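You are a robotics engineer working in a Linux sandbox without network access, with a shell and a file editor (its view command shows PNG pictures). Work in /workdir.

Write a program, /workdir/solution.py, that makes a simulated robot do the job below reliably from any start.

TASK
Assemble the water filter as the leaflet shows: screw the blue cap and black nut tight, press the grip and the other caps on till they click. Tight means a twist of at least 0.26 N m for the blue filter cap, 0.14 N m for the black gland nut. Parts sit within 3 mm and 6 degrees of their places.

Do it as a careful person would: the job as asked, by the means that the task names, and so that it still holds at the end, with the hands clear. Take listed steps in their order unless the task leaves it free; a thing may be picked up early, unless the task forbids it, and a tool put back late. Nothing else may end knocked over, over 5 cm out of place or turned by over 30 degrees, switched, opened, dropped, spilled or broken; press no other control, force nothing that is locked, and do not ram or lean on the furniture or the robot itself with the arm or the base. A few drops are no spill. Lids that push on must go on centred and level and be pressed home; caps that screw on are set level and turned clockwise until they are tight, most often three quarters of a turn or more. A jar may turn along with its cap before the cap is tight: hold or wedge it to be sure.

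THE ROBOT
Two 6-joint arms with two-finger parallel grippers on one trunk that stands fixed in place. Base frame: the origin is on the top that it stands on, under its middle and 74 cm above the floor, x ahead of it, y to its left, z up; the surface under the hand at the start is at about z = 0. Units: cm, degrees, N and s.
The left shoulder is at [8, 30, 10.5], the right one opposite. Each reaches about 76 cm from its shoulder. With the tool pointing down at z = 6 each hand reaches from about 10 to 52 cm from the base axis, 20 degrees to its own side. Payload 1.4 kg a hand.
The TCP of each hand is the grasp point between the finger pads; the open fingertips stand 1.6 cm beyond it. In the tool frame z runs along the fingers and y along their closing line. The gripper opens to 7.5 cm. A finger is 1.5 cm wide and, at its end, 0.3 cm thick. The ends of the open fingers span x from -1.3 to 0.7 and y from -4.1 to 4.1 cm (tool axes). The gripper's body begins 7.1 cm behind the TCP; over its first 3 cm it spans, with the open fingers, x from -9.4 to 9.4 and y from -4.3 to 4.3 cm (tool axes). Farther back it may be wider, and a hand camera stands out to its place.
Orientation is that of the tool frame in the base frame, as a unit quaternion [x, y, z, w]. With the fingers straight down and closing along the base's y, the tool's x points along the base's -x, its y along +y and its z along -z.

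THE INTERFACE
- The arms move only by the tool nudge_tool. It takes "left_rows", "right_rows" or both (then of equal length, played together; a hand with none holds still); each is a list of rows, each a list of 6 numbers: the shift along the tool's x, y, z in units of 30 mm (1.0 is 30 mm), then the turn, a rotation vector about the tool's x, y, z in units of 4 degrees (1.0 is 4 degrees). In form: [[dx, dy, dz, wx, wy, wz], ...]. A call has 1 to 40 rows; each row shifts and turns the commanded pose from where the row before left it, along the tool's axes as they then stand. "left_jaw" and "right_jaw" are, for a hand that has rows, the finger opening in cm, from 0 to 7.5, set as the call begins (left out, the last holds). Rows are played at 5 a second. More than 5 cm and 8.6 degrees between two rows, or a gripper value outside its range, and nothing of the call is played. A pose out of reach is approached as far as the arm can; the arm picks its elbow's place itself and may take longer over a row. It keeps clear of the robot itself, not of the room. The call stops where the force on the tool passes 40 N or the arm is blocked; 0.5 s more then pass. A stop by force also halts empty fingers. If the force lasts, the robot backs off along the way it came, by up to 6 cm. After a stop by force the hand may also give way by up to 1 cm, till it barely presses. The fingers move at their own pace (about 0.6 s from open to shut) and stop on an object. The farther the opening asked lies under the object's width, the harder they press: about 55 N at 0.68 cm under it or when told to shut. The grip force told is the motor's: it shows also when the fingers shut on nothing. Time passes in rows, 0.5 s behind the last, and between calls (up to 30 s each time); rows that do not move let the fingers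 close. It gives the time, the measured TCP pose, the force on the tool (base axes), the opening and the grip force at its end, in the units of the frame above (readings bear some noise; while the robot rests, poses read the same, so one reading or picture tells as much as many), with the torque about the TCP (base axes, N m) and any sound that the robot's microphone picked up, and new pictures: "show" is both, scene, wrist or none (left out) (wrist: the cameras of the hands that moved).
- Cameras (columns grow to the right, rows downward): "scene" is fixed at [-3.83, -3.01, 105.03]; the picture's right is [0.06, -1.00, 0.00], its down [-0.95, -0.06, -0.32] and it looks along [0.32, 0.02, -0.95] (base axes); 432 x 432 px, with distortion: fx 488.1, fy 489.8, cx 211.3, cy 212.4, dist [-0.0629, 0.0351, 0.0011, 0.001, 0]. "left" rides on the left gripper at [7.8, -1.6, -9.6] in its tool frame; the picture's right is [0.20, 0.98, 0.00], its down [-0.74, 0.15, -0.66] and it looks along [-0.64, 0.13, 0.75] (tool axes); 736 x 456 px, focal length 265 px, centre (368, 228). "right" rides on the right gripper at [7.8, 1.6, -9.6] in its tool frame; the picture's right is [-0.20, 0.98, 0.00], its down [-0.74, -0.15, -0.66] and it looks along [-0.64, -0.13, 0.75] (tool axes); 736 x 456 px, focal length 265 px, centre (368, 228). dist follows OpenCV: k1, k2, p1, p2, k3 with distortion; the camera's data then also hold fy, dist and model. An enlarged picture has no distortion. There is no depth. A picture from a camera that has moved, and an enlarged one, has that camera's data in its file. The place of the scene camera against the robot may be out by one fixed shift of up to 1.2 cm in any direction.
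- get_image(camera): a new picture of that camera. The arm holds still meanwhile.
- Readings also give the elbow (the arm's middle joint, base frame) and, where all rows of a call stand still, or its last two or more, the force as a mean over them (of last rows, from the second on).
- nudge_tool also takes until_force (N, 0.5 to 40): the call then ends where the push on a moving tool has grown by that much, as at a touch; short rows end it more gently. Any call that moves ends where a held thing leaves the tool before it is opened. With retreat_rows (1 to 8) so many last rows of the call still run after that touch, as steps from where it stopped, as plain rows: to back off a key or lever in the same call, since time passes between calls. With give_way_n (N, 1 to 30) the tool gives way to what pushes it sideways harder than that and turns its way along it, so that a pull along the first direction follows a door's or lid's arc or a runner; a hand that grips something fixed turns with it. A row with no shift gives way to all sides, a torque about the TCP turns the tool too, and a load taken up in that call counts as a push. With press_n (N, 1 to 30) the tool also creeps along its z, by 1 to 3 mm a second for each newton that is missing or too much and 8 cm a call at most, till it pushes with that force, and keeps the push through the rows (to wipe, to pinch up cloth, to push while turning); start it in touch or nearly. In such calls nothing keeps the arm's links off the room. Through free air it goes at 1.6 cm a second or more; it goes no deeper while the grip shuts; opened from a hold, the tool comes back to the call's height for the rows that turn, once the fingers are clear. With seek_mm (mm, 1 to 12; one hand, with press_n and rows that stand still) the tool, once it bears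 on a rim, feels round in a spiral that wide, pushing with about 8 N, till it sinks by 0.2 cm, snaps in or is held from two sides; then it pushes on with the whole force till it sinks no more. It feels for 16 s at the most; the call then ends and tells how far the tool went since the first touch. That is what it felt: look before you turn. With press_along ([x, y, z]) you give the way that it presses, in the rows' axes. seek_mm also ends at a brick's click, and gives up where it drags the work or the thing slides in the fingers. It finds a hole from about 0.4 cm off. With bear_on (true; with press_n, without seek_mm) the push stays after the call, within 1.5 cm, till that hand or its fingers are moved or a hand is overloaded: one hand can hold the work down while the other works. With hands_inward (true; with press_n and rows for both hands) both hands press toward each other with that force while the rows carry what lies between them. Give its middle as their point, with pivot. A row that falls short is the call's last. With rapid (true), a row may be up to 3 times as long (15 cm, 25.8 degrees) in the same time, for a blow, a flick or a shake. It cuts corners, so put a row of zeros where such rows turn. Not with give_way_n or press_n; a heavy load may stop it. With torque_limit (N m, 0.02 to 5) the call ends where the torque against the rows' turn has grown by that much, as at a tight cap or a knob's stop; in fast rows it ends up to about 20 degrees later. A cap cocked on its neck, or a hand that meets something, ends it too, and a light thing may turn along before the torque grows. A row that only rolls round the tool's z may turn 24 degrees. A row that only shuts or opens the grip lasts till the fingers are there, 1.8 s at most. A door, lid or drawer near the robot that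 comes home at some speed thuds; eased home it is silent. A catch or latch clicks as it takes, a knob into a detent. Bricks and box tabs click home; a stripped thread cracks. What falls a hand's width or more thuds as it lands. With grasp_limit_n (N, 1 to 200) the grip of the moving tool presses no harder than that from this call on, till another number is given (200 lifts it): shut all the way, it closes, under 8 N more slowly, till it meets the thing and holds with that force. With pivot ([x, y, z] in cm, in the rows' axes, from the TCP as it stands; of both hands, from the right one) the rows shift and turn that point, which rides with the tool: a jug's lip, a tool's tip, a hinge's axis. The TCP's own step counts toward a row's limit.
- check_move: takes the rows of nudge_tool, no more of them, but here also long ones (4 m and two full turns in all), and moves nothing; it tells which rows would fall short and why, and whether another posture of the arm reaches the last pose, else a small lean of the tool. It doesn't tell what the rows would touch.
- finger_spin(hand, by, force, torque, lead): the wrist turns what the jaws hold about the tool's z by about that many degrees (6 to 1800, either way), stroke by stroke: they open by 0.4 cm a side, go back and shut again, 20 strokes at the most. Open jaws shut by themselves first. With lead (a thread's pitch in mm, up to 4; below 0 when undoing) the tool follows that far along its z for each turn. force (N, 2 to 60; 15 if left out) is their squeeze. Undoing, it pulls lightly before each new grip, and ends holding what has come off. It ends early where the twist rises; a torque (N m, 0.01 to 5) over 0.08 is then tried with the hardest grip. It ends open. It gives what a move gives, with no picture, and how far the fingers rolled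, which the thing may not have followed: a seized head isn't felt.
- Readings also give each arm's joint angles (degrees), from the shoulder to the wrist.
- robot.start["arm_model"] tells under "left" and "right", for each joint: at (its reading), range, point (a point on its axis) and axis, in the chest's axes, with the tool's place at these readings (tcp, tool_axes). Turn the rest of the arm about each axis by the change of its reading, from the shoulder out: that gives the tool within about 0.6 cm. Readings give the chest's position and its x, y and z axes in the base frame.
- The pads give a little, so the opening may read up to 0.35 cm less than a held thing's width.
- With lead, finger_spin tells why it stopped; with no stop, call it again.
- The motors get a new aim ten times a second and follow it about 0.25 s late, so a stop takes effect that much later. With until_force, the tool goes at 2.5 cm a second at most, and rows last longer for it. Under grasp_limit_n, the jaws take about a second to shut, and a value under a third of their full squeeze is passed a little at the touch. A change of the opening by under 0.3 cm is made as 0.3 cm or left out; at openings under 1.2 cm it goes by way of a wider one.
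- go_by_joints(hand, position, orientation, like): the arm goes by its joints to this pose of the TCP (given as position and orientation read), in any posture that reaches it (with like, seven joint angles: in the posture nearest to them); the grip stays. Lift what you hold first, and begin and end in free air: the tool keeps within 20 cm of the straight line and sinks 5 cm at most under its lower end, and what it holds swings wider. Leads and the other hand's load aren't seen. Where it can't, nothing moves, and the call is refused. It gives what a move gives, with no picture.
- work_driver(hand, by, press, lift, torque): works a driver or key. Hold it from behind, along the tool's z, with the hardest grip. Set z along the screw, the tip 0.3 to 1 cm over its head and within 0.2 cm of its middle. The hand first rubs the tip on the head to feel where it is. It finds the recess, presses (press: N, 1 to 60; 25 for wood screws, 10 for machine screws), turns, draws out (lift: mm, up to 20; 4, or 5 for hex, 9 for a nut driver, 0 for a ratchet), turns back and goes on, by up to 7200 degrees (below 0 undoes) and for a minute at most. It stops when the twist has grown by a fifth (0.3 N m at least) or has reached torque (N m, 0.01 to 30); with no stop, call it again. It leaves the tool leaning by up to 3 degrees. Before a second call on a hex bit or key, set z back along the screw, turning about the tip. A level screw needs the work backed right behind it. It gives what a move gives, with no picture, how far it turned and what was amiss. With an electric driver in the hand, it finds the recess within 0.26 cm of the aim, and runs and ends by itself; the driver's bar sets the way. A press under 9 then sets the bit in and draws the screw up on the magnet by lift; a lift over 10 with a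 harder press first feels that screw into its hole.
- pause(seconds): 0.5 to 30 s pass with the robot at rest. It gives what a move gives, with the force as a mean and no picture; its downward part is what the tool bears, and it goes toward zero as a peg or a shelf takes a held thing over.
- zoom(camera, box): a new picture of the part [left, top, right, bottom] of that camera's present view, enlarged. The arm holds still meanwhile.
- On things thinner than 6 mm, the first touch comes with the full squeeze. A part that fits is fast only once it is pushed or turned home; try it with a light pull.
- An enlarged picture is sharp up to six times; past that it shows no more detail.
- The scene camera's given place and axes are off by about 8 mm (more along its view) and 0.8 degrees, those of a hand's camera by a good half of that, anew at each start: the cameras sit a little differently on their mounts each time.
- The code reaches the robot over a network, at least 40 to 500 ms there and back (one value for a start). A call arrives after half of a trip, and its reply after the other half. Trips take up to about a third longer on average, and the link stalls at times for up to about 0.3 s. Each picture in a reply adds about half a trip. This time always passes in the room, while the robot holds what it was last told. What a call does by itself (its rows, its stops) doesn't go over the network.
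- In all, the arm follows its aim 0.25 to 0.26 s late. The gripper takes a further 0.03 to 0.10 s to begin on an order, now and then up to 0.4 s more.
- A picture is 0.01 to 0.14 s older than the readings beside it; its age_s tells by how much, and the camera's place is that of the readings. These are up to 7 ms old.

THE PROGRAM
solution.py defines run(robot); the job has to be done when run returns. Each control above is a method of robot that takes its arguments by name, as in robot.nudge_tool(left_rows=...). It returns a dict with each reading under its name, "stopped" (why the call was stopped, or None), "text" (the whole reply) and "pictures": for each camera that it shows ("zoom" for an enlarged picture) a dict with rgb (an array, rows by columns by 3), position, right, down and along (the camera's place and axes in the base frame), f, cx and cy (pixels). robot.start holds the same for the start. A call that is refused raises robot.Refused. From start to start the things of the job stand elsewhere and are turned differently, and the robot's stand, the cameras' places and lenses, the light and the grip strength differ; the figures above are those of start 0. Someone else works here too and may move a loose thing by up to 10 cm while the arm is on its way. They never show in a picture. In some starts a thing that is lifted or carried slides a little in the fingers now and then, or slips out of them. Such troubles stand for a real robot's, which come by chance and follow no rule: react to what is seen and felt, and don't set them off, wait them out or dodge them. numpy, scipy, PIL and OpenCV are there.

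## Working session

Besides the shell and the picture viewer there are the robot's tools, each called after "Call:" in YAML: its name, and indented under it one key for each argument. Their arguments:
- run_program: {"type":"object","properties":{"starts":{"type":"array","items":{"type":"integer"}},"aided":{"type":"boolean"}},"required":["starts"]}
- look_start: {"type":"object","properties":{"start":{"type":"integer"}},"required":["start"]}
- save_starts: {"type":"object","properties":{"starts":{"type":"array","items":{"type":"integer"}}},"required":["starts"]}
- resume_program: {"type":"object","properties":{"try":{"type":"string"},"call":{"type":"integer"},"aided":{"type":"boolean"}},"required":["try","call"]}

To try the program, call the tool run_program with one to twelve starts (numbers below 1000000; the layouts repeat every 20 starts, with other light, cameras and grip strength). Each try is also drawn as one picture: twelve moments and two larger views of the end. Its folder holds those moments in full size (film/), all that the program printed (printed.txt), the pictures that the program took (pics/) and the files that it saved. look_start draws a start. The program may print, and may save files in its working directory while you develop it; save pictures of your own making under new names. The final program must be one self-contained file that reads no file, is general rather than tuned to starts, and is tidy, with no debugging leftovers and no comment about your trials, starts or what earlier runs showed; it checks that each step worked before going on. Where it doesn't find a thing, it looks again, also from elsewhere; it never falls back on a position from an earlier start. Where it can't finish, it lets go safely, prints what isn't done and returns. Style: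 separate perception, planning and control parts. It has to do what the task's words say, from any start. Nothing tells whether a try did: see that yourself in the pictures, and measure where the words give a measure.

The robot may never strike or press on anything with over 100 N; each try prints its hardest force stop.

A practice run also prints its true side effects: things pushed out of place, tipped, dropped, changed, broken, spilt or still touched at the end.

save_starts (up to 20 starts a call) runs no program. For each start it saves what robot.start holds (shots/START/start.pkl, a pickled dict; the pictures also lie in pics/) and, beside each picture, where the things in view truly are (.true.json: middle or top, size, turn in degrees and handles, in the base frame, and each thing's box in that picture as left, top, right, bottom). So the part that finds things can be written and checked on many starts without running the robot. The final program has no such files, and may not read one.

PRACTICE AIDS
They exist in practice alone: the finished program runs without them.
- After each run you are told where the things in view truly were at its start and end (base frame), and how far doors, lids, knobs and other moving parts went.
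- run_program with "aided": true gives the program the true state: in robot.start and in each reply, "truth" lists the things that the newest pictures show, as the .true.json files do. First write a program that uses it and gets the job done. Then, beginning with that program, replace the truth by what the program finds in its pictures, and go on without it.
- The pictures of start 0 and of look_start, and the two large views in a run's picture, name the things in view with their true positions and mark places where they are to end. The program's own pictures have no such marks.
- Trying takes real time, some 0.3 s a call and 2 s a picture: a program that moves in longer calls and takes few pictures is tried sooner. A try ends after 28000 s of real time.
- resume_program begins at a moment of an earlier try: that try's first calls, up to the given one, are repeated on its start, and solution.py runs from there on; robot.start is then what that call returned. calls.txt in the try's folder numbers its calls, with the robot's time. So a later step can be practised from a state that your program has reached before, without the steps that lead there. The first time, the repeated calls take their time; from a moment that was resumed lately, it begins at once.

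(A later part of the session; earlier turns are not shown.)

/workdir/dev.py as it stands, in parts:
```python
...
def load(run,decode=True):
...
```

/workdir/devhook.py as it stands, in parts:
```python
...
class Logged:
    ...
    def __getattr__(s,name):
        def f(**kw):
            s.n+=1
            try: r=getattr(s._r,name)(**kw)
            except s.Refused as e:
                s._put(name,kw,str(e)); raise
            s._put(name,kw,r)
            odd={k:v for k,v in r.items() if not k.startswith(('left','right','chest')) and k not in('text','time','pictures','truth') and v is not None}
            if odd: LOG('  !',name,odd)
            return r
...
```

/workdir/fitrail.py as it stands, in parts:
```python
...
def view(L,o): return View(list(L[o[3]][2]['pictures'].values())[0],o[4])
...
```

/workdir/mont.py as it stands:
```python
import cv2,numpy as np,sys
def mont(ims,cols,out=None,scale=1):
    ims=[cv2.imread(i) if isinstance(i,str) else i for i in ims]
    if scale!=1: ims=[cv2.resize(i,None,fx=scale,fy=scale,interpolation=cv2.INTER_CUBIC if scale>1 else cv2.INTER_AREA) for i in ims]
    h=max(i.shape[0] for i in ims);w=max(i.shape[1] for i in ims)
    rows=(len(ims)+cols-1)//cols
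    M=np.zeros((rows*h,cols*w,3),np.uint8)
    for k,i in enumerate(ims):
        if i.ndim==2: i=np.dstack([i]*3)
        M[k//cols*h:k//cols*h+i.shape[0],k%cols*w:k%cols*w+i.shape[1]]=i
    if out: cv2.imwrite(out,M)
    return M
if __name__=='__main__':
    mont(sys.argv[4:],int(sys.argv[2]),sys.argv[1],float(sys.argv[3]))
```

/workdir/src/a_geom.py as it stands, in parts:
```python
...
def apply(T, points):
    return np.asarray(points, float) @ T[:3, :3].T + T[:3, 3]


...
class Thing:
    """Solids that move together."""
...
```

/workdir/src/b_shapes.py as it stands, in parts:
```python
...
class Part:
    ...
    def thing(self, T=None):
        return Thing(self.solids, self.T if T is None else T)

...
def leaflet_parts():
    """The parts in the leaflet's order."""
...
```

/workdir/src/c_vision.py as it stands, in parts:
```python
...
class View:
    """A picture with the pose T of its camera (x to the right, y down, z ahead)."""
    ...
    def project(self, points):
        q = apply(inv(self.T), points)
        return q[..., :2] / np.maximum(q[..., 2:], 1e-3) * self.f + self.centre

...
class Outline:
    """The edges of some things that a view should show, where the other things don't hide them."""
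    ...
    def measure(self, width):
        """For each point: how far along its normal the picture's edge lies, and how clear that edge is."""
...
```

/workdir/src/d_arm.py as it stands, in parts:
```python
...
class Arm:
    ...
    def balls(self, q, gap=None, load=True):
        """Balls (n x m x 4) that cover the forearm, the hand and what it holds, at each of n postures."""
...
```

```bash
cd /workdir; for d in runs/017_*; do echo == $d; grep -v -e square -e settle -e locate -e SAVE -e mount $d/dbg.txt | cut -c1-210; done
```

```text
== runs/017_start1
[2 2s]   ! get_image {'taken': ''}
[3 2s]   ! zoom {'2.71 times; it has an f, cx and cy of its own': ''}
[4 2s]   ! get_image {'taken': ''}
[5 2s]   ! zoom {'2.71 times; it has an f, cx and cy of its own': ''}
[7 7s]   ! get_image {'taken': ''}
[9 10s]   ! get_image {'taken': ''}
[11 13s]   ! get_image {'taken': ''}
[13 16s]   ! get_image {'taken': ''}
[13 16s] PLAN strainer left 15.0
[16 23s]   ! get_image {'taken': ''}
[17 23s]   ! zoom {'3.81 times; it has an f, cx and cy of its own': ''}
[17 23s]     refit strainer [-0.01  0.02  0.03] [-0.01 -0.16  0.  ] sup 0.94 252 sc 1.1
[19 28s] gripped 1.82 55.1 [-0.9  2.6  0.4]
[21 30s]   ! zoom {'3.77 times; it has an f, cx and cy of its own': ''}
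[21 30s]     inhand strainer [-0.02  0.01 -0.04] [-0.01  0.1  -0.  ] sup 0.93 212 sc 1.02
[21 30s] lifted 1.82 54.4 [ 0.05 -0.01  0.04  0.    0.01 -0.  ]
[23 36s]   ! get_image {'taken': ''}
[23 36s] mouth [0.  7.  6.1]
[27 40s]   ! zoom {'2.78 times; it has an f, cx and cy of its own': ''}
[27 40s]     compare strainer [-0.2  -0.52 -0.43] [-3.61  2.52 -0.  ] sup 0.76 123 sc 1.04
[27 40s] line_up [-0.4  -0.64 -0.42] [-3.61  2.53  0.  ]
[30 43s]   ! zoom {'3.02 times; it has an f, cx and cy of its own': ''}
[30 43s]     compare strainer [0.06 0.05 0.05] [ 0.03 -0.93 -0.01] sup 0.77 137 sc 0.98
[30 43s] line_up [0.06 0.11 0.12] [ 0.48 -0.91  0.  ]
[34 47s]   ! zoom {'3.02 times; it has an f, cx and cy of its own': ''}
[34 47s]     compare strainer [0.04 0.03 0.05] [ 0.06 -0.03 -0.  ] sup 0.74 133 sc 0.98
[34 47s] line_up [-0.14  0.08 -0.05] [ 0.39  0.16 -0.  ]
[37 49s]   ! zoom {'2.99 times; it has an f, cx and cy of its own': ''}
[37 49s]     compare strainer [-0.07 -0.11 -0.05] [ 0.05  0.16 -0.  ] sup 0.75 133 sc 1.06
[37 49s] line_up [-0.14 -0.06 -0.08] [ 0.09  0.36 -0.  ]
[39 51s]   ! zoom {'3.00 times; it has an f, cx and cy of its own': ''}
[39 51s]     compare strainer [-0.06 -0.03 -0.01] [-0.05  0.07  0.  ] sup 0.76 134 sc 1.04
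[39 51s] line_up [-0.16 -0.   -0.02] [-0.09  0.21  0.  ]
[42 54s]   ! zoom {'3.41 times; it has an f, cx and cy of its own': ''}
[42 54s]     compare strainer [0.27 0.12 0.19] [0.55 0.29 0.  ] sup 0.73 110 sc 0.89
[42 54s] down 3.62 (array([-0.  ,  0.31,  1.39]), array([ 0.32, -0.02,  0.  ]))
[45 58s]   ! zoom {'4.43 times; it has an f, cx and cy of its own': ''}
[45 58s]     inspect strainer [ 0.22  0.58 -0.21] [-0.02  0.01  0.  ] sup 0.76 116 sc 0.55
[45 58s] seated (array([0.22, 7.58, 3.09]), array([-0.02,  0.01,  0.  ]))
[45 58s] PLAN yellow cap left 15.0
[48 66s]   ! get_image {'taken': ''}
[49 66s]   ! zoom {'3.23 times; it has an f, cx and cy of its own': ''}
[49 66s]     refit yellow cap [-0.26  0.14  0.03] [-0.44  0.09  0.  ] sup 0.83 343 sc 1.04
[52 72s] gripped 3.8 54.8 [-1.2 -0.9  0.5]
[54 74s]   ! zoom {'3.03 times; it has an f, cx and cy of its own': ''}
[54 74s]     inhand yellow cap [ 0.05 -0.01 -0.07] [ 0.31 -0.35  0.01] sup 0.78 318 sc 0.91
[54 74s] lifted 3.8 55.1 [-0.03  0.01  0.03 -0.01 -0.01  0.  ]
[56 80s]   ! get_image {'taken': ''}
[58 83s]   ! get_image {'taken': ''}
[58 83s] mouth [0.  7.  6.1]
[62 87s]   ! zoom {'2.55 times; it has an f, cx and cy of its own': ''}
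[63 87s]   ! zoom {'5.49 times; it has an f, cx and cy of its own': ''}
[63 87s]     compare yellow cap [-0.    0.06  0.03] [-0.08 -0.12 -0.  ] sup 0.86 412 sc 1.01
[63 87s] line_up [-0.06  0.03  0.02] [ 0.15 -0.04  0.  ]
[66 91s]   ! zoom {'2.57 times; it has an f, cx and cy of its own': ''}
[67 91s]   ! zoom {'5.49 times; it has an f, cx and cy of its own': ''}
[67 91s]     compare yellow cap [-0.03 -0.07 -0.01] [ 0.2   0.03 -0.  ] sup 0.84 406 sc 1.05
[69 95s] press 6.05 z 5.97 lag [-0.01  0.06  0.08] [0.07 0.15 0.05] F [ 2.3 -2.4  2.5] [-0.01  0.06 -0.03] dq [-0.09  0.04 -0.24  0.38 -0.05 -0.04]
[71 97s] press 5.8 z 5.8 lag [-0.1   0.02  0.  ] [ 0.27  0.14 -0.04] F [ 0.4 -0.2  0.3] [0.04 0.   0.01] dq [ 0.14  0.08 -0.13  0.33  0.11  0.07]
[73 99s] press 5.55 z 5.52 lag [-0.09  0.05  0.03] [ 0.26  0.15 -0.04] F [-0.9  0.1  0.9] [ 0.04 -0.01 -0.01] dq [ 0.09  0.04 -0.12  0.38  0.1   0.02]
[75 101s] press 5.3 z 5.35 lag [-0.06  0.07 -0.05] [ 0.25  0.15 -0.04] F [-0.1 -0.5  4.5] [0.1  0.07 0.03] dq [ 0.03  0.1  -0.02  0.22  0.08 -0.03]
[77 103s] press 5.05 z 5.27 lag [-0.06  0.09 -0.22] [ 0.32  0.24 -0.04] F [ 1.9 -0.8 11.2] [0.12 0.13 0.01] dq [ 0.01  0.23  0.19 -0.    0.06 -0.06]
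[78 104s]   ! nudge_tool {'heard': 'snap'}
[79 106s] press 4.8 z 5.17 lag [-0.04  0.03 -0.36] [ 0.3   0.41 -0.06] F [ 0.6 -1.5 13.8] [0.31 0.27 0.03] dq [-0.01  0.48  0.2  -0.16 -0.06 -0.06]
[81 108s] press 4.55 z 5.08 lag [-0.02  0.05 -0.53] [0.41 0.34 0.02] F [-1.4  1.4 17.3] [0.34 0.49 0.  ] dq [ 0.02  0.58  0.47 -0.51  0.08  0.02]
[83 110s] press 4.3 z 5.05 lag [ 0.    0.06 -0.75] [0.71 0.53 0.  ] F [ 0.8  0.7 21.3] [0.31 0.58 0.  ] dq [ 0.03  1.    0.41 -0.52  0.17 -0.01]
[85 112s] press 4.05 z 4.97 lag [ 0.03  0.09 -0.92] [0.7  0.53 0.01] F [-2.6  2.6 24. ] [ 0.42  0.57 -0.04] dq [-0.03  1.08  0.7  -0.88  0.15 -0.07]
[87 114s] press 3.8 z 4.76 lag [ 0.14  0.01 -0.96] [0.56 0.37 0.02] F [-1.9  3.3 25.8] [ 0.39  0.52 -0.07] dq [-0.05  1.19  0.67 -1.19  0.15 -0.08]
[89 116s] press 3.55 z 4.54 lag [ 0.21  0.01 -0.99] [ 0.39  0.19 -0.03] F [-0.1  2.1 27. ] [ 0.37  0.65 -0.06] dq [-0.13  1.1   0.87 -1.52  0.12 -0.2 ]
[91 118s] press 3.3 z 4.39 lag [ 0.24  0.03 -1.09] [ 0.7   0.37 -0.14] F [ 0.9  2.6 30.4] [ 0.34  0.81 -0.05] dq [-0.13  1.49  0.59 -1.26  0.2  -0.34]
[93 121s] press 3.05 z 4.35 lag [ 0.25  0.03 -1.3 ] [ 0.72  0.21 -0.13] F [-2.5  4.2 34.7] [ 0.34  0.76 -0.02] dq [-0.06  1.53  1.03 -1.85  0.34 -0.28]
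[94 122s]   ! nudge_tool {'stopped': 'stopped in row 1 (left hand): the force on the tool passed its limit at 42 N (the readings are from after the stop); the commanded pose is now the measured one', 'stops so 
[95 123s]   ! pause {'stops so far': '1, the hardest at 42 N'}
[95 123s] press 2.8 z 5.05 lag [ 0.07  0.2  -2.25] [ 1.47  1.1  -0.06] F [ 0.   2.  16.2] [0.25 0.5  0.  ] dq [0. 0. 0. 0. 0. 0.]
[96 123s]   ! zoom {'2.75 times; it has an f, cx and cy of its own': ''}
[97 123s]   ! zoom {'5.49 times; it has an f, cx and cy of its own': ''}
[97 123s]     compare yellow cap [0.15 0.15 0.27] [1.85 0.94 0.01] sup 0.78 384 sc 0.92
[97 123s] down (array([0.  , 6.99, 5.33]), array([ 0.47, -0.13,  0.  ]))
[98 126s]   ! nudge_tool {'stops so far': '1, the hardest at 42 N'}
[99 127s]   ! nudge_tool {'stops so far': '1, the hardest at 42 N'}
[100 129s]   ! nudge_tool {'stops so far': '1, the hardest at 42 N'}
[101 129s]   ! zoom {'3.12 times; it has an f, cx and cy of its own': ''}
[102 129s]   ! zoom {'5.53 times; it has an f, cx and cy of its own': ''}
[102 129s]     inspect yellow cap [-0.12  0.02 -0.01] [ 0.14 -0.02  0.  ] sup 0.77 496 sc 0.98
[102 129s] seated (array([-0.02,  6.99,  5.33]), array([ 0.43, -0.26,  0.  ]))
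== runs/017_start21
[2 2s]   ! get_image {'taken': ''}
[3 2s]   ! zoom {'2.71 times; it has an f, cx and cy of its own': ''}
[4 2s]   ! get_image {'taken': ''}
[5 2s]   ! zoom {'2.70 times; it has an f, cx and cy of its own': ''}
[7 7s]   ! get_image {'taken': ''}
[9 10s]   ! get_image {'taken': ''}
[11 13s]   ! get_image {'taken': ''}
[13 16s]   ! get_image {'taken': ''}
[13 16s] PLAN valve ball left 15.0
[16 22s]   ! get_image {'taken': ''}
[17 22s]   ! zoom {'5.49 times; it has an f, cx and cy of its own': ''}
[17 22s]     refit valve ball [ 0.42  0.1  -0.46] [-0.3  -0.11  0.  ] sup 0.8 57 sc 1.39
[21 29s] gripped 1.28 54.9 [ 0.7 -0.3  0.1]
[23 31s]   ! zoom {'5.49 times; it has an f, cx and cy of its own': ''}
[23 31s]     inhand valve ball [ 1.06  0.11 -0.45] [-1.17  0.38  0.  ] sup 0.5 56 sc 1.27
[23 31s] lifted 1.28 55.3 [-0.97  0.17  0.64  0.01  0.01 -0.  ]
[25 34s]   ! get_image {'taken': ''}
[27 38s]   ! get_image {'taken': ''}
[27 38s] mouth [ 0.   1.8 11. ]
[30 41s]   ! zoom {'4.38 times; it has an f, cx and cy of its own': ''}
[31 41s]   ! zoom {'5.49 times; it has an f, cx and cy of its own': ''}
[31 41s]     compare valve ball [-0.29  0.07  0.15] [-2.85 -0.45 -0.01] sup 0.42 50 sc 0.66
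[31 41s] line_up [-0.34  0.08  0.21] [-2.73 -0.41  0.  ]
[35 46s]   ! zoom {'4.26 times; it has an f, cx and cy of its own': ''}
[36 46s]   ! zoom {'5.49 times; it has an f, cx and cy of its own': ''}
[36 46s]     compare valve ball [ 0.06 -0.01 -0.04] [-0.15  0.78  0.  ] sup 0.42 50 sc 0.7
[36 46s] line_up [-0.01  0.05  0.01] [ 0.11  0.85 -0.  ]
[39 50s]   ! zoom {'4.54 times; it has an f, cx and cy of its own': ''}
[40 50s]   ! zoom {'5.49 times; it has an f, cx and cy of its own': ''}
[40 50s]     compare valve ball [-0.05  0.02  0.07] [-0.58  0.68  0.  ] sup 0.43 50 sc 0.65
[40 50s] down 10.85 (array([-0.06,  0.04,  0.07]), array([-0.32,  0.75,  0.  ]))
[42 56s] seated None
[42 56s] PLAN piston left 30.0
[45 60s]   ! get_image {'taken': ''}
[46 60s]   ! zoom {'2.34 times; it has an f, cx and cy of its own': ''}
[46 60s]     refit piston [ 0.01 -0.04  0.  ] [ 0.  0. -0.] sup 0.0 0 sc 0.0
== runs/017_start25
[2 2s]   ! get_image {'taken': ''}
[3 2s]   ! zoom {'2.71 times; it has an f, cx and cy of its own': ''}
[4 2s]   ! get_image {'taken': ''}
[5 2s]   ! zoom {'2.71 times; it has an f, cx and cy of its own': ''}
[7 7s]   ! get_image {'taken': ''}
[9 11s]   ! get_image {'taken': ''}
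[11 13s]   ! get_image {'taken': ''}
[13 16s]   ! get_image {'taken': ''}
[13 16s] PLAN valve ball right 15.0
[16 22s]   ! get_image {'taken': ''}
[17 22s]   ! zoom {'5.49 times; it has an f, cx and cy of its own': ''}
[17 22s]     refit valve ball [ 0.26  0.37 -0.5 ] [ 0.09 -0.15 -0.  ] sup 0.79 60 sc 1.52
[21 28s] gripped 1.22 53.5 [ 2.4  2.6 -0.1]
[23 30s]   ! zoom {'5.49 times; it has an f, cx and cy of its own': ''}
[23 30s]     inhand valve ball [-0.12 -0.29  0.52] [ 1.06 -0.65 -0.  ] sup 0.82 78 sc 1.41
[23 30s] lifted 1.21 53.0 [ 0.19 -0.02 -0.52  0.   -0.02 -0.  ]
== runs/017_start41
[2 2s]   ! get_image {'taken': ''}
[3 2s]   ! zoom {'2.71 times; it has an f, cx and cy of its own': ''}
[4 2s]   ! get_image {'taken': ''}
[5 2s]   ! zoom {'2.70 times; it has an f, cx and cy of its own': ''}
[7 7s]   ! get_image {'taken': ''}
[9 10s]   ! get_image {'taken': ''}
[11 13s]   ! get_image {'taken': ''}
[13 16s]   ! get_image {'taken': ''}
[13 16s] PLAN blue cap right 20.0
[16 21s]   ! get_image {'taken': ''}
[17 21s]   ! zoom {'2.43 times; it has an f, cx and cy of its own': ''}
[17 21s]     refit blue cap [-0.03  0.06  0.17] [0.16 0.24 0.  ] sup 0.73 288 sc 0.96
[21 28s] gripped 5.77 54.7 [0.3 0.3 1. ]
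[23 30s]   ! zoom {'2.21 times; it has an f, cx and cy of its own': ''}
[23 30s]     inhand blue cap [-0.06  0.06 -0.04] [-2.04 -1.33 -0.01] sup 0.73 256 sc 0.95
[23 30s] lifted 5.77 54.7 [ 0.05  0.02 -0.07  0.01 -0.04 -0.  ]
[25 35s]   ! get_image {'taken': ''}
[27 39s]   ! get_image {'taken': ''}
[27 39s] mouth [ 0.  -5.6 12.3]
[29 41s]   ! zoom {'1.90 times; it has an f, cx and cy of its own': ''}
[30 41s]   ! zoom {'3.28 times; it has an f, cx and cy of its own': ''}
[30 41s]     compare blue cap [ 0.06  0.11 -0.07] [-0.14  0.76  0.  ] sup 0.6 306 sc 0.91
[30 41s] line_up [-0.01  0.11 -0.1 ] [-0.12  0.85  0.  ]
[33 45s]   ! zoom {'1.91 times; it has an f, cx and cy of its own': ''}
[34 45s]   ! zoom {'3.30 times; it has an f, cx and cy of its own': ''}
[34 45s]     compare blue cap [ 0.1  -0.13  0.04] [ 0.13  0.01 -0.  ] sup 0.62 313 sc 0.92
[34 45s] line_up [ 0.06 -0.09 -0.02] [-0.05  0.06  0.  ]
[38 50s]   ! zoom {'1.92 times; it has an f, cx and cy of its own': ''}
[39 50s]   ! zoom {'3.30 times; it has an f, cx and cy of its own': ''}
[39 50s]     compare blue cap [-0.03  0.07 -0.03] [-0.1 -0.  -0. ] sup 0.6 310 sc 0.91
[39 50s] line_up [-0.11  0.03 -0.08] [ 0.03 -0.    0.  ]
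[43 54s]   ! zoom {'1.89 times; it has an f, cx and cy of its own': ''}
[44 54s]   ! zoom {'3.28 times; it has an f, cx and cy of its own': ''}
[44 54s]     compare blue cap [-0.06  0.03  0.05] [-0.07  0.09  0.  ] sup 0.64 315 sc 0.93
[44 54s] line_up [-0.04  0.08  0.06] [ 0.11  0.05 -0.  ]
[48 59s]   ! zoom {'1.87 times; it has an f, cx and cy of its own': ''}
[49 59s]   ! zoom {'3.26 times; it has an f, cx and cy of its own': ''}
[49 59s]     compare blue cap [-0.02  0.01  0.01] [ 0.23 -0.23  0.  ] sup 0.66 324 sc 0.94
[49 59s] line_up [0.03 0.07 0.09] [ 0.32 -0.34  0.  ]
[51 62s]   ! zoom {'2.05 times; it has an f, cx and cy of its own': ''}
[52 62s]   ! zoom {'3.71 times; it has an f, cx and cy of its own': ''}
[52 62s]     compare blue cap [0.04 0.02 0.02] [-0.8   1.17  0.  ] sup 0.67 388 sc 0.9
[54 66s] press 11.05 z 11.03 lag [ 0.05 -0.02  0.02] [ 0.06 -0.32 -0.16] F [2.7 1.9 1.2] [-0.01  0.04  0.01] dq [ 0.   -0.24  0.3  -0.35  0.21  0.11]
[56 68s] press 10.8 z 10.79 lag [ 0.06 -0.01  0.01] [ 0.27 -0.24 -0.12] F [ 2.2  1.7 -0.4] [ 0.01 -0.02  0.  ] dq [-0.1  -0.26  0.36 -0.45 -0.04  0.04]
[58 70s] press 10.55 z 10.73 lag [ 0.05  0.05 -0.18] [-0.08 -0.01 -0.03] F [1.5 1.6 3.8] [-0.13  0.15 -0.02] dq [ 0.05  0.16  0.2  -0.32  0.09  0.05]
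[60 72s] press 10.3 z 10.66 lag [ 0.01  0.07 -0.36] [-0.28  0.16  0.07] F [0.7 0.4 7.9] [-0.13  0.21 -0.01] dq [ 0.13  0.36  0.34 -0.39  0.14  0.02]
[62 74s] press 10.05 z 10.62 lag [ 0.04  0.03 -0.57] [-0.35  0.39 -0.06] F [ 1.8 -0.1 14.1] [-0.11  0.25 -0.03] dq [ 0.02  0.54  0.54 -0.55  0.05  0.06]
[63 74s]   ! zoom {'2.13 times; it has an f, cx and cy of its own': ''}
[64 74s]   ! zoom {'3.96 times; it has an f, cx and cy of its own': ''}
[64 74s]     compare blue cap [ 0.08 -0.01  0.16] [-0.67  0.74  0.  ] sup 0.69 408 sc 0.85
[64 74s] down (array([-0.04, -5.62, 10.77]), array([-0.22,  0.33,  0.  ]))
[68 80s]   ! zoom {'2.40 times; it has an f, cx and cy of its own': ''}
[69 80s]   ! zoom {'3.85 times; it has an f, cx and cy of its own': ''}
[69 80s]     inspect blue cap [-0.05 -0.   -0.11] [-0.06  0.03  0.  ] sup 0.64 434 sc 0.91
[69 80s] seated (array([-0.04, -5.61, 10.77]), array([-0.13,  0.36,  0.  ]))
[69 80s] PLAN orange cap right 20.0
[72 90s]   ! get_image {'taken': ''}
[73 90s]   ! zoom {'4.87 times; it has an f, cx and cy of its own': ''}
[73 90s]     refit orange cap [ 0.03 -0.08 -0.08] [-0.3  -0.07 -0.  ] sup 0.96 249 sc 1.02
[76 96s] gripped 1.85 55.3 [ 3.5 -0.1  3. ]
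[78 98s]   ! zoom {'4.96 times; it has an f, cx and cy of its own': ''}
[78 98s]     inhand orange cap [-0.03 -0.03  0.04] [-0.03 -0.06  0.01] sup 0.97 184 sc 1.02
[78 98s] lifted 1.85 55.2 [-0.02 -0.02 -0.09  0.    0.   -0.  ]
[81 106s]   ! get_image {'taken': ''}
[83 109s]   ! get_image {'taken': ''}
[83 109s] mouth [-0.   -5.59 16.94]
[87 112s]   ! zoom {'2.67 times; it has an f, cx and cy of its own': ''}
[88 112s]   ! zoom {'5.11 times; it has an f, cx and cy of its own': ''}
[88 112s]     compare orange cap [-0.16 -0.02  0.13] [ 0.84 -0.56  0.  ] sup 0.64 145 sc 0.69
[88 112s] line_up [-0.16  0.11  0.13] [ 0.83 -0.76  0.  ]
[92 117s]   ! zoom {'2.73 times; it has an f, cx and cy of its own': ''}
[93 117s]   ! zoom {'5.22 times; it has an f, cx and cy of its own': ''}
[93 117s]     compare orange cap [-0.04  0.06 -0.02] [-0.12  0.04  0.  ] sup 0.7 156 sc 0.8
[93 117s] line_up [-0.17 -0.01 -0.12] [-0.07  0.28  0.  ]
[96 120s]   ! zoom {'2.67 times; it has an f, cx and cy of its own': ''}
[97 120s]   ! zoom {'5.15 times; it has an f, cx and cy of its own': ''}
[97 120s]     compare orange cap [ 0.02 -0.01  0.01] [-0.02 -0.06 -0.  ] sup 0.64 143 sc 0.74
[97 120s] line_up [-0.09 -0.02  0.01] [ 0.04  0.01 -0.  ]
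[101 125s]   ! zoom {'2.68 times; it has an f, cx and cy of its own': ''}
[102 125s]   ! zoom {'5.22 times; it has an f, cx and cy of its own': ''}
[102 125s]     compare orange cap [ 0.06 -0.06  0.01] [0.04 0.08 0.  ] sup 0.66 156 sc 0.73
[102 125s] line_up [-0.01 -0.04 -0.1 ] [ 0.11  0.07 -0.  ]
[105 128s]   ! zoom {'2.85 times; it has an f, cx and cy of its own': ''}
[106 128s]   ! zoom {'5.49 times; it has an f, cx and cy of its own': ''}
[106 128s]     compare orange cap [ 0.06 -0.05 -0.01] [-0.29 -0.09  0.  ] sup 0.75 164 sc 0.78
[108 132s] press 16.12 z 16.08 lag [-0.02 -0.    0.04] [ 0.22 -0.03 -0.08] F [3.2 2.2 2.4] [-0.03  0.04  0.04] dq [-0.05 -0.19  0.18 -0.15 -0.13  0.07]
[110 134s] press 15.87 z 15.9 lag [-0.03  0.   -0.03] [ 0.17  0.07 -0.07] F [2.1 2.5 2. ] [-0.06  0.05  0.  ] dq [-0.06 -0.13  0.25 -0.17 -0.17  0.07]
[112 136s] press 15.62 z 15.62 lag [-0.02  0.   -0.  ] [ 0.17  0.08 -0.07] F [2.1 1.7 1.8] [-0.03  0.06  0.02] dq [-0.07 -0.09  0.13 -0.08 -0.17  0.06]
[114 138s] press 15.37 z 15.48 lag [-0.02 -0.03 -0.11] [ 0.11  0.29 -0.17] F [2.7 1.3 5.6] [0.02 0.05 0.  ] dq [-0.15  0.02  0.21 -0.07 -0.25  0.11]
[116 140s] press 15.12 z 15.42 lag [-0.03 -0.05 -0.3 ] [-0.16  0.7  -0.2 ] F [1.6 0.9 6.9] [0.01 0.03 0.01] dq [-0.19  0.4   0.09  0.15 -0.3   0.11]
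[117 141s]   ! nudge_tool {'heard': 'snap'}
[118 142s] press 14.87 z 15.31 lag [-0.08  0.01 -0.44] [-0.22  0.8  -0.09] F [ 0.3 -1.1  7.3] [-0.05  0.07  0.02] dq [-0.07  0.46  0.32 -0.02 -0.31  0.13]
[120 144s] press 14.62 z 15.25 lag [-0.08  0.01 -0.63] [-0.42  0.97  0.  ] F [ 0.8  0.5 13.8] [-0.08  0.1  -0.01] dq [-0.05  0.65  0.47 -0.1  -0.29  0.04]
[122 146s] press 14.37 z 15.2 lag [-0.1   0.02 -0.83] [-0.65  1.24  0.  ] F [ 0.1 -0.1 17. ] [-0.09  0.14 -0.02] dq [-0.01  0.92  0.55 -0.09 -0.28  0.07]
[124 148s] press 14.12 z 15.13 lag [-0.11  0.   -1.01] [-0.84  1.44 -0.05] F [-1.4 -1.8 20.6] [-0.08  0.13 -0.01] dq [-0.01  1.12  0.66 -0.12 -0.24  0.11]
[126 150s] press 13.87 z 15.06 lag [-0.15  0.01 -1.19] [-0.92  1.65 -0.03] F [-1.5 -1.7 22.4] [-0.04  0.05 -0.01] dq [ 0.02  1.22  0.91 -0.27 -0.3   0.14]
[128 152s] press 13.62 z 14.69 lag [-0.21  0.01 -1.08] [-1.02  1.85  0.08] F [-2.1 -2.7 23.6] [-0.07  0.01 -0.03] dq [ 0.05  1.4   0.38  0.31 -0.38  0.08]
[130 154s] press 13.37 z 14.54 lag [-0.11 -0.02 -1.17] [-0.96  1.76 -0.03] F [-3.6 -2.6 25.8] [ 0.04  0.05 -0.05] dq [-0.08  1.41  0.61 -0.05 -0.37  0.07]
[132 156s] press 13.12 z 14.49 lag [-0.14 -0.04 -1.38] [-1.19  2.05 -0.07] F [-2.2 -3.2 29. ] [ 0.03  0.05 -0.04] dq [-0.08  1.67  0.7  -0.01 -0.37  0.1 ]
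[134 158s] press 12.87 z 14.46 lag [-0.15 -0.07 -1.59] [-1.37  2.22 -0.08] F [-3.1 -3.6 33.3] [ 0.06 -0.03 -0.04] dq [-0.09  1.81  0.97 -0.17 -0.34  0.09]
[136 160s] press 12.62 z 14.41 lag [-0.18 -0.05 -1.79] [-1.42  2.35 -0.11] F [-3.9 -4.9 37.2] [ 0.08 -0.1   0.  ] dq [-0.05  1.87  1.33 -0.47 -0.35  0.17]
[137 160s]   ! zoom {'2.94 times; it has an f, cx and cy of its own': ''}
[138 160s]   ! zoom {'5.49 times; it has an f, cx and cy of its own': ''}
[138 160s]     compare orange cap [ 0.02  0.03 -0.08] [-2.73  3.71 -0.02] sup 0.77 85 sc 0.48
[138 160s] down (array([ 0.14, -5.51, 14.33]), array([-1.24,  1.29,  0.  ]))
[142 166s]   ! zoom {'3.06 times; it has an f, cx and cy of its own': ''}
[143 166s]   ! zoom {'5.49 times; it has an f, cx and cy of its own': ''}
[143 166s]     inspect orange cap [-0.21 -0.17  0.29] [ 0.57 -0.2  -0.  ] sup 0.84 328 sc 0.87
[143 166s] seated (array([ 0.  , -5.59, 15.38]), array([ 0.28,  0.06, -0.  ]))
```

```bash
cd /workdir && sed -i "s/odd={k:v for k,v in r.items() if not k.startswith(('left','right','chest')) and k not in('text','time','pictures','truth') and v is not None}/odd={k:str(v)[:110] for k,v in r.items() if not k.startswith(('left','right','chest','taken','stops so')) and 'times;' not in k and k not in('text','time','pictures','truth') and v is not None}/" devhook.py; python - <<'E'
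import dev
for run,a,b in(('017_start1',19,28),('017_start21',36,46)):
  L=dev.load(run,False)
  for i,(n,kw,r) in enumerate(L):
    if a<=i<=b and 'left_position' in r: print(i,n,len(kw.get('left_rows',[])),len(kw.get('right_rows',[])),r['time'],r['left_position'],r['left_force'],r['left_finger_gap'],r['left_finger_force'],r['right_position'],r['stopped'])
E
D=runs/017_start21; python mont.py v/a.png 3 0.7 $D/dbg/0017_refit0.jpg $D/dbg/0023_inhand0.jpg $D/dbg/0040_compare0.jpg $D/dbg/0040_compare1.jpg $D/dbg/0045_locate0.jpg runs/017_start1/dbg/0027_compare0.jpg
```

```text
19 nudge_tool 6 0 28.1 [22.04, 10.91, 4.84] [-0.9, 2.6, 0.4] 1.82 55.1 [34.07, -29.73, 23.93] None
20 nudge_tool 5 0 29.8 [22.19, 10.95, 7.66] [-0.3, -0.4, -2.6] 1.82 54.4 [34.06, -29.74, 23.93] None
22 nudge_tool 22 0 35.9 [33.52, 4.19, 12.72] [-3.7, 2.2, -1.9] 1.82 55.1 [34.06, -29.74, 23.93] None
24 nudge_tool 2 0 38.2 [33.55, 4.36, 11.08] [3.3, -2.0, 1.9] 1.82 54.9 [34.06, -29.74, 23.93] None
25 nudge_tool 1 0 39.1 [33.57, 4.32, 11.13] [1.7, 0.0, -0.3] 1.82 55.1 [34.06, -29.74, 23.93] None
26 nudge_tool 1 0 40.0 [33.55, 4.34, 11.27] [1.1, -1.7, -1.4] 1.82 55.1 [34.06, -29.74, 23.93] None
28 nudge_tool 2 0 42.0 [33.78, 4.56, 11.97] [-2.4, 3.1, -1.5] 1.82 54.8 [34.07, -29.73, 23.93] None
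37 nudge_tool 1 0 49.3 [31.97, -1.04, 13.77] [4.2, -4.8, 3.2] 1.2 55.1 [35.67, -13.08, 18.38] None
38 nudge_tool 1 0 50.2 [32.07, -1.1, 13.89] [1.8, -1.1, 0.5] 1.2 55.4 [35.67, -13.08, 18.38] None
41 nudge_tool 4 0 54.5 [32.11, -1.11, 13.91] [1.1, -1.2, 0.0] 2.39 0.0 [35.68, -13.08, 18.38] None
42 nudge_tool 2 0 55.6 [31.8, -1.01, 17.13] [-2.9, 4.3, -2.7] 2.39 0.1 [35.68, -13.08, 18.38] None
43 nudge_tool 6 0 58.8 [41.08, 14.81, 16.48] [3.2, -0.8, 1.8] 2.39 0.0 [35.68, -13.06, 18.38] None
44 nudge_tool 2 0 60.1 [41.01, 14.79, 16.47] [2.2, -0.8, 2.6] 3.4 0.0 [35.68, -13.08, 18.38] None
```

View /workdir/v/a.png

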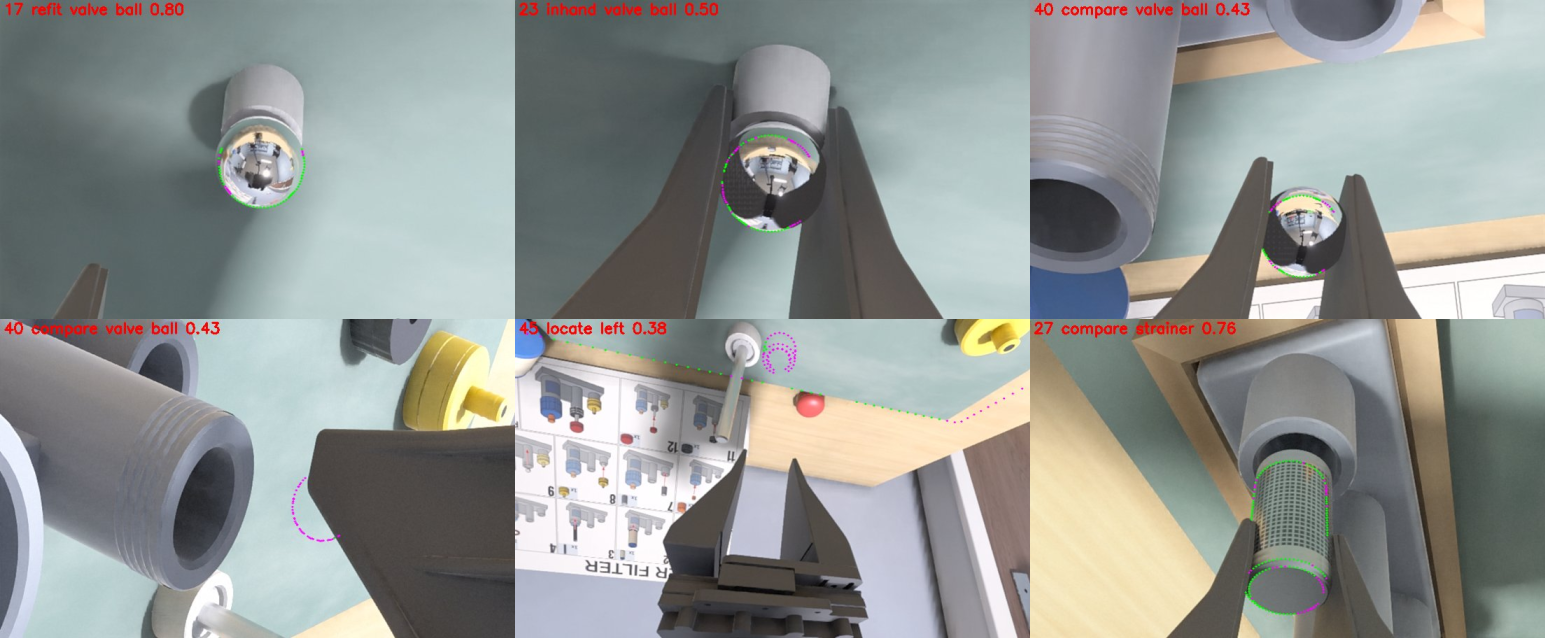

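View /workdir/runs/017_start21/film.png

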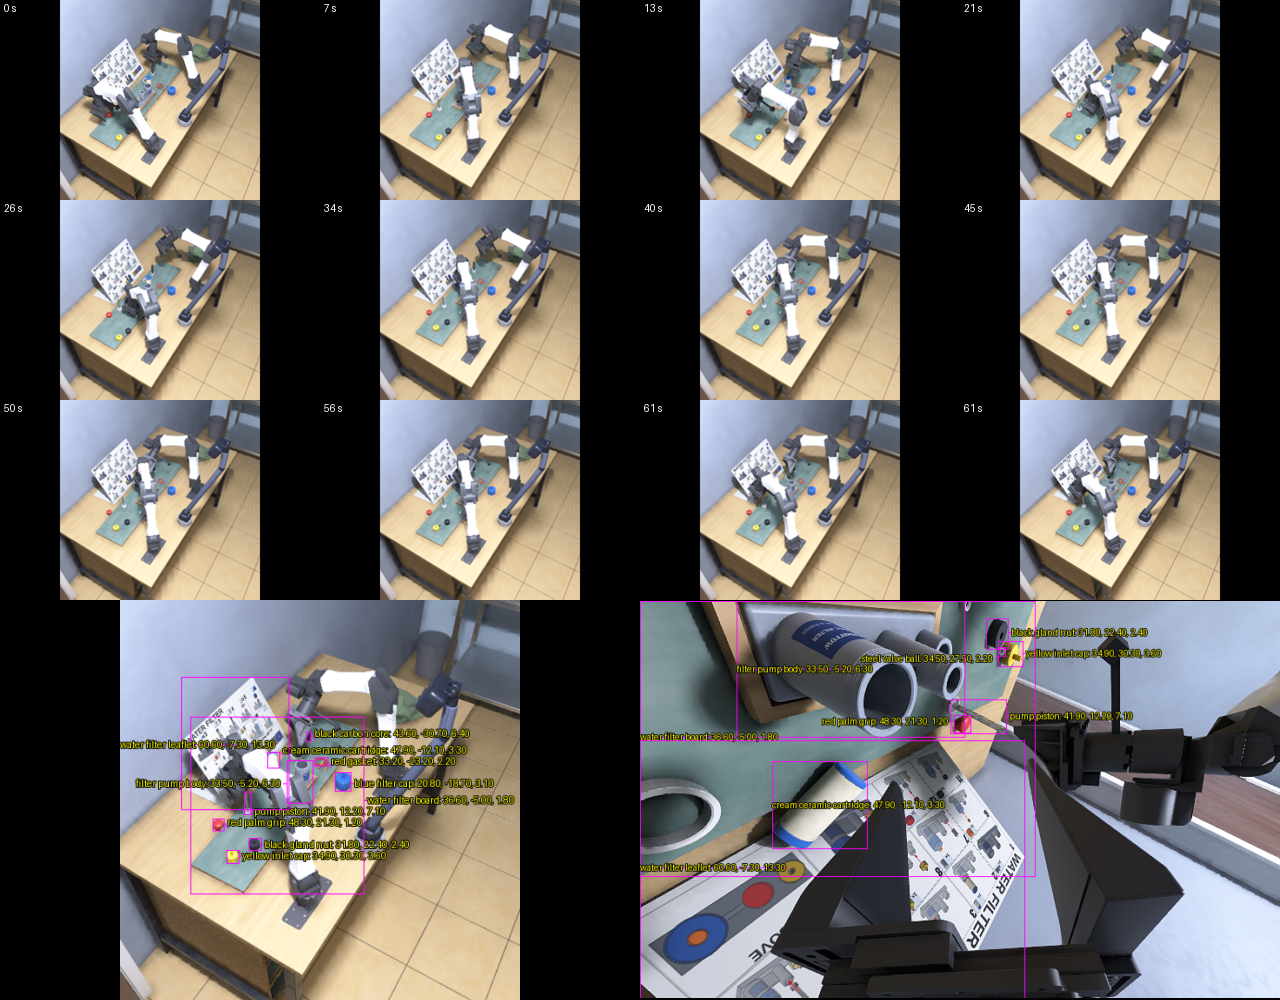

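```bash
cd /workdir && grep -e locate -e square -e settle runs/017_start21/dbg.txt | cut -c1-120 | sed -n 4,22p; python - <<'E'
import dev
L=dev.load('017_start21',False)
for i,(n,kw,r) in enumerate(L):
    t=r.get('truth'); 
    if t:
        t=t['things'] if isinstance(t,dict) else t
        print(i,n,r.get('time'),[(x['name'].split()[-1],x['centre']) for x in t if x['name'].split()[-1] in('board','cartridge','body')],r.get('left_force'))
E
```

```text
[13 16s]     locate right [ 0.27  0.15 -0.  ] [0.23 0.5  0.1 ] sup 0.96 75 sc 1.46
[16 22s]     locate left [-0.43  0.31 -0.12] [-0.34 -0.35  0.08] sup 0.87 455 sc 1.04
[18 25s] settle [-0.27 -0.15 -0.08] [-0.14  0.16 -0.42] [-0.8 -0.4  0.9]
[19 26s] settle [ 0.14 -0.    0.11] [-0.14  0.09  0.05] [ 2.2 -1.4 -0.7]
[20 27s] settle [ 0.05 -0.1   0.09] [-0.09  0.07 -0.07] [ 0.2  0.5 -1. ]
[25 34s]     locate left [-0.31 -0.19 -0.13] [-0.61  0.23  0.5 ] sup 0.24 190 sc 0.24
[27 38s]     locate right [ 0.04 -0.06  0.15] [-1.05 -0.42  0.91] sup 0.35 201 sc 0.26
[28 40s] settle [ 0.15 -0.19  0.14] [-0.36 -0.17  0.25] [ 0.4 -0.8  1.2]
[29 41s] settle [ 0.01 -0.05 -0.04] [-0.2   0.03  0.15] [-3.1  2.5 -2.2]
[30 41s]     square left [-0.27 -0.06 -0.26] [-0.03  0.11  0.02] sup 0.06 31 sc 0.07
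[31 41s]     square right [-0.06 -0.02 -0.06] [-0.14  0.01 -0.06] sup 0.08 46 sc 0.05
[32 44s] settle [-0.06  0.15  0.06] [ 0.64 -0.09  0.12] [-3.3  5.5 -3.6]
[33 45s] settle [-0.08  0.08 -0.02] [0.19 0.11 0.2 ] [-0.2  0.8 -1.4]
[34 46s] settle [ 0.06 -0.05 -0.05] [-0.28 -0.02 -0.1 ] [-0.8  0.4 -1.3]
[35 46s]     square left [-0.03  0.02 -0.11] [0.03 0.08 0.01] sup 0.08 38 sc 0.04
[36 46s]     square right [-0.03  0.01 -0.02] [-0.1  -0.08 -0.14] sup 0.1 57 sc 0.05
[37 49s] settle [ 0.09 -0.11  0.13] [-0.58 -0.58 -0.08] [ 4.2 -4.8  3.2]
[38 50s] settle [-0.03 -0.04  0.03] [-0.35 -0.01 -0.05] [ 1.8 -1.1  0.5]
[39 50s]     square left [-0.13  0.05 -0.15] [0.01 0.21 0.  ] sup 0.06 23 sc 0.05
0 start 0.0 [('cartridge', [38.4, -14.5, 6.1]), ('body', [33.8, -1.0, 6.3]), ('board', [36.8, -1.0, 1.8])] [0.1, -0.3, -0.4]
1 nudge_tool 1.7 [('cartridge', [38.4, -14.5, 6.1]), ('body', [33.8, -1.0, 6.3]), ('board', [36.8, -1.0, 1.8])] [0.4, 0.4, -0.9]
2 get_image None [('cartridge', [38.4, -14.5, 6.1]), ('body', [33.8, -1.0, 6.3]), ('board', [36.8, -1.0, 1.8])] None
3 zoom None [('cartridge', [38.4, -14.5, 6.1]), ('body', [33.8, -1.0, 6.3]), ('board', [36.8, -1.0, 1.8])] None
4 get_image None [('cartridge', [38.4, -14.5, 6.1]), ('body', [33.8, -1.0, 6.3]), ('board', [36.8, -1.0, 1.8])] None
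5 zoom None [('cartridge', [38.4, -14.5, 6.1]), ('body', [33.8, -1.0, 6.3]), ('board', [36.8, -1.0, 1.8])] None
6 nudge_tool 7.1 [('cartridge', [38.4, -14.5, 6.1]), ('body', [33.8, -1.0, 6.3]), ('board', [36.8, -1.0, 1.8])] [1.7, -1.9, 1.1]
7 get_image None [('cartridge', [38.4, -14.5, 6.1]), ('body', [33.8, -1.0, 6.3]), ('board', [36.8, -1.0, 1.8])] None
8 nudge_tool 10.1 [('cartridge', [38.4, -14.5, 6.1]), ('body', [33.8, -1.0, 6.3]), ('board', [36.8, -1.0, 1.8])] [0.6, -0.6, 1.2]
9 get_image None [('cartridge', [38.4, -14.5, 6.1]), ('body', [33.8, -1.0, 6.3]), ('board', [36.8, -1.0, 1.8])] None
10 nudge_tool 13.0 [('cartridge', [38.4, -14.5, 6.1]), ('body', [33.8, -1.0, 6.3]), ('board', [36.8, -1.0, 1.8])] [0.6, -0.7, 1.9]
11 get_image None [('cartridge', [38.4, -14.5, 6.1]), ('body', [33.8, -1.0, 6.3]), ('board', [36.8, -1.0, 1.8])] None
12 nudge_tool 16.2 [('cartridge', [38.4, -14.5, 6.1]), ('body', [33.8, -1.0, 6.3]), ('board', [36.8, -1.0, 1.8])] [0.7, -1.2, 0.4]
13 get_image None [('cartridge', [38.4, -14.5, 6.1]), ('body', [33.8, -1.0, 6.3]), ('board', [36.8, -1.0, 1.8])] None
14 nudge_tool 20.6 [('cartridge', [38.4, -14.5, 6.1]), ('body', [33.8, -1.0, 6.3]), ('board', [36.8, -1.0, 1.8])] [0.8, 0.1, 1.6]
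15 nudge_tool 21.9 [('cartridge', [38.4, -14.5, 6.1]), ('body', [33.8, -1.0, 6.3]), ('board', [36.8, -1.0, 1.8])] [-0.3, 0.3, 0.7]
16 get_image None [('cartridge', [38.4, -14.5, 6.1]), ('body', [33.8, -1.0, 6.3]), ('board', [36.8, -1.0, 1.8])] None
17 zoom None [('cartridge', [38.4, -14.5, 6.1]), ('body', [33.8, -1.0, 6.3]), ('board', [36.8, -1.0, 1.8])] None
18 nudge_tool 25.2 [('cartridge', [38.4, -14.5, 6.1]), ('body', [33.8, -1.0, 6.3]), ('board', [36.8, -1.0, 1.8])] [-0.8, -0.4, 0.9]
19 nudge_tool 26.1 [('cartridge', [38.4, -14.5, 6.1]), ('body', [33.8, -1.0, 6.3]), ('board', [36.8, -1.0, 1.8])] [2.2, -1.4, -0.7]
20 nudge_tool 27.0 [('cartridge', [38.4, -14.5, 6.1]), ('body', [33.8, -1.0, 6.3]), ('board', [36.8, -1.0, 1.8])] [0.2, 0.5, -1.0]
21 nudge_tool 29.1 [('cartridge', [38.4, -14.5, 6.1]), ('body', [33.8, -1.0, 6.3]), ('board', [36.8, -1.0, 1.8])] [0.7, -0.3, 0.1]
22 nudge_tool 30.9 [('cartridge', [39.3, -14.5, 7.2]), ('body', [34.7, -1.0, 8.0]), ('board', [37.1, -1.0, 3.1])] [2.5, -2.8, -18.8]
23 zoom None [('cartridge', [39.3, -14.5, 7.2]), ('body', [34.7, -1.0, 8.0]), ('board', [37.1, -1.0, 3.1])] None
24 nudge_tool 34.3 [('cartridge', [47.9, -12.1, 3.3]), ('body', [33.5, -5.2, 6.3]), ('board', [36.6, -5.0, 1.8])] [-3.3, 4.9, -2.5]
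25 get_image None [('cartridge', [47.9, -12.1, 3.3]), ('body', [33.5, -5.2, 6.3]), ('board', [36.6, -5.0, 1.8])] None
26 nudge_tool 37.9 [('cartridge', [47.9, -12.1, 3.3]), ('body', [33.5, -5.2, 6.3]), ('board', [36.6, -5.0, 1.8])] [-1.6, 3.0, -1.9]
27 get_image None [('cartridge', [47.9, -12.1, 3.3]), ('body', [33.5, -5.2, 6.3]), ('board', [36.6, -5.0, 1.8])] None
28 nudge_tool 40.0 [('cartridge', [47.9, -12.1, 3.3]), ('body', [33.5, -5.2, 6.3]), ('board', [36.6, -5.0, 1.8])] [0.4, -0.8, 1.2]
29 nudge_tool 40.9 [('cartridge', [47.9, -12.1, 3.3]), ('body', [33.5, -5.2, 6.3]), ('board', [36.6, -5.0, 1.8])] [-3.1, 2.5, -2.2]
30 zoom None [('cartridge', [47.9, -12.1, 3.3]), ('body', [33.5, -5.2, 6.3]), ('board', [36.6, -5.0, 1.8])] None
31 zoom None [('cartridge', [47.9, -12.1, 3.3]), ('body', [33.5, -5.2, 6.3]), ('board', [36.6, -5.0, 1.8])] None
32 nudge_tool 44.1 [('cartridge', [47.9, -12.1, 3.3]), ('body', [33.5, -5.2, 6.3]), ('board', [36.6, -5.0, 1.8])] [-3.3, 5.5, -3.6]
33 nudge_tool 45.1 [('cartridge', [47.9, -12.1, 3.3]), ('body', [33.5, -5.2, 6.3]), ('board', [36.6, -5.0, 1.8])] [-0.2, 0.8, -1.4]
34 nudge_tool 46.0 [('cartridge', [47.9, -12.1, 3.3]), ('body', [33.5, -5.2, 6.3]), ('board', [36.6, -5.0, 1.8])] [-0.8, 0.4, -1.3]
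35 zoom None [('cartridge', [47.9, -12.1, 3.3]), ('body', [33.5, -5.2, 6.3]), ('board', [36.6, -5.0, 1.8])] None
36 zoom None [('cartridge', [47.9, -12.1, 3.3]), ('body', [33.5, -5.2, 6.3]), ('board', [36.6, -5.0, 1.8])] None
37 nudge_tool 49.3 [('cartridge', [47.9, -12.1, 3.3]), ('body', [33.5, -5.2, 6.3]), ('board', [36.6, -5.0, 1.8])] [4.2, -4.8, 3.2]
38 nudge_tool 50.2 [('cartridge', [47.9, -12.1, 3.3]), ('body', [33.5, -5.2, 6.3]), ('board', [36.6, -5.0, 1.8])] [1.8, -1.1, 0.5]
39 zoom None [('cartridge', [47.9, -12.1, 3.3]), ('body', [33.5, -5.2, 6.3]), ('board', [36.6, -5.0, 1.8])] None
40 zoom None [('cartridge', [47.9, -12.1, 3.3]), ('body', [33.5, -5.2, 6.3]), ('board', [36.6, -5.0, 1.8])] None
41 nudge_tool 54.5 [('cartridge', [47.9, -12.1, 3.3]), ('body', [33.5, -5.2, 6.3]), ('board', [36.6, -5.0, 1.8])] [1.1, -1.2, 0.0]
42 nudge_tool 55.6 [('cartridge', [47.9, -12.1, 3.3]), ('body', [33.5, -5.2, 6.3]), ('board', [36.6, -5.0, 1.8])] [-2.9, 4.3, -2.7]
43 nudge_tool 58.8 [('cartridge', [47.9, -12.1, 3.3]), ('body', [33.5, -5.2, 6.3]), ('board', [36.6, -5.0, 1.8])] [3.2, -0.8, 1.8]
44 nudge_tool 60.1 [('cartridge', [47.9, -12.1, 3.3]), ('body', [33.5, -5.2, 6.3]), ('board', [36.6, -5.0, 1.8])] [2.2, -0.8, 2.6]
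45 get_image None [('cartridge', [47.9, -12.1, 3.3]), ('body', [33.5, -5.2, 6.3]), ('board', [36.6, -5.0, 1.8])] None
46 zoom None [('cartridge', [47.9, -12.1, 3.3]), ('body', [33.5, -5.2, 6.3]), ('board', [36.6, -5.0, 1.8])] None
```

```bash
cd /workdir && cat > sc.py <<'E'
from dev import *
import glob,src.a_geom as G
def mk(t):
    out=[]
    for n,d in t[0]:
        o=getattr(G,n).__new__(getattr(G,n)); o.__dict__.update(d); out.append(o)
    return Thing(out,t[1])
def scenes(runs,name=None,kinds=None):
    for run in sorted(glob.glob('/workdir/runs/'+runs)):
        try: f=open(run+'/scenes.stream','rb')
        except OSError: continue
        while True:
            try: n,kind,nm,T,S=pickle.load(f)
            except Exception: break
            if (name is None or nm==name) and (kinds is None or kind in kinds):
                yield run.split('/')[-1],n,kind,nm,T,[(View(dict(rgb=cv2.imdecode(j,1),f=fl,cx=c[0]+.5,cy=c[1]+.5),VT),[mk(t) for t in o]) for j,fl,c,VT,o in S]
def crop(view,thing,others,size=380,overlay=True):
    pts=np.vstack([apply(thing.T,s.balls(0.)[:,:3]) for s in thing.solids]); p=view.project(pts); c=(p.min(0)+p.max(0))/2; r=(p.max(0)-p.min(0)).max()*.62
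    k=size/(2*r); M=np.array([[k,0,size/2-k*c[0]],[0,k,size/2-k*c[1]]])
    im=cv2.warpAffine((255*(view.rgb[:,:,::-1]/255.)**.7).astype(np.uint8),M,(size,size),flags=cv2.INTER_CUBIC)
    o=Outline(view,[thing],others,np.zeros(3),6.0)
    if len(o) and overlay:
        for q,m,cl in zip(o.pixels@M[:,:2].T+M[:,2],*o.measure(1.0)): cv2.circle(im,(int(q[0]*16),int(q[1]*16)),14,(0,255,0) if abs(m)<1.2 and cl>.15 else (255,0,255),-1,cv2.LINE_AA,4)
    return im
P={p.name:p for p in leaflet_parts()}
E
python - <<'E'
from sc import *
ims=[]
for run,n,kind,nm,T,S in list(scenes('017_start1','strainer'))[:4]+list(scenes('017_start25','valve ball'))+list(scenes('017_start41','orange cap'))[2:3]:
    for v,o in S: ims.append(crop(v,P[nm].thing(T),o))
mont(ims,4,'v/a.png')
E
```

```text
(no output)
```

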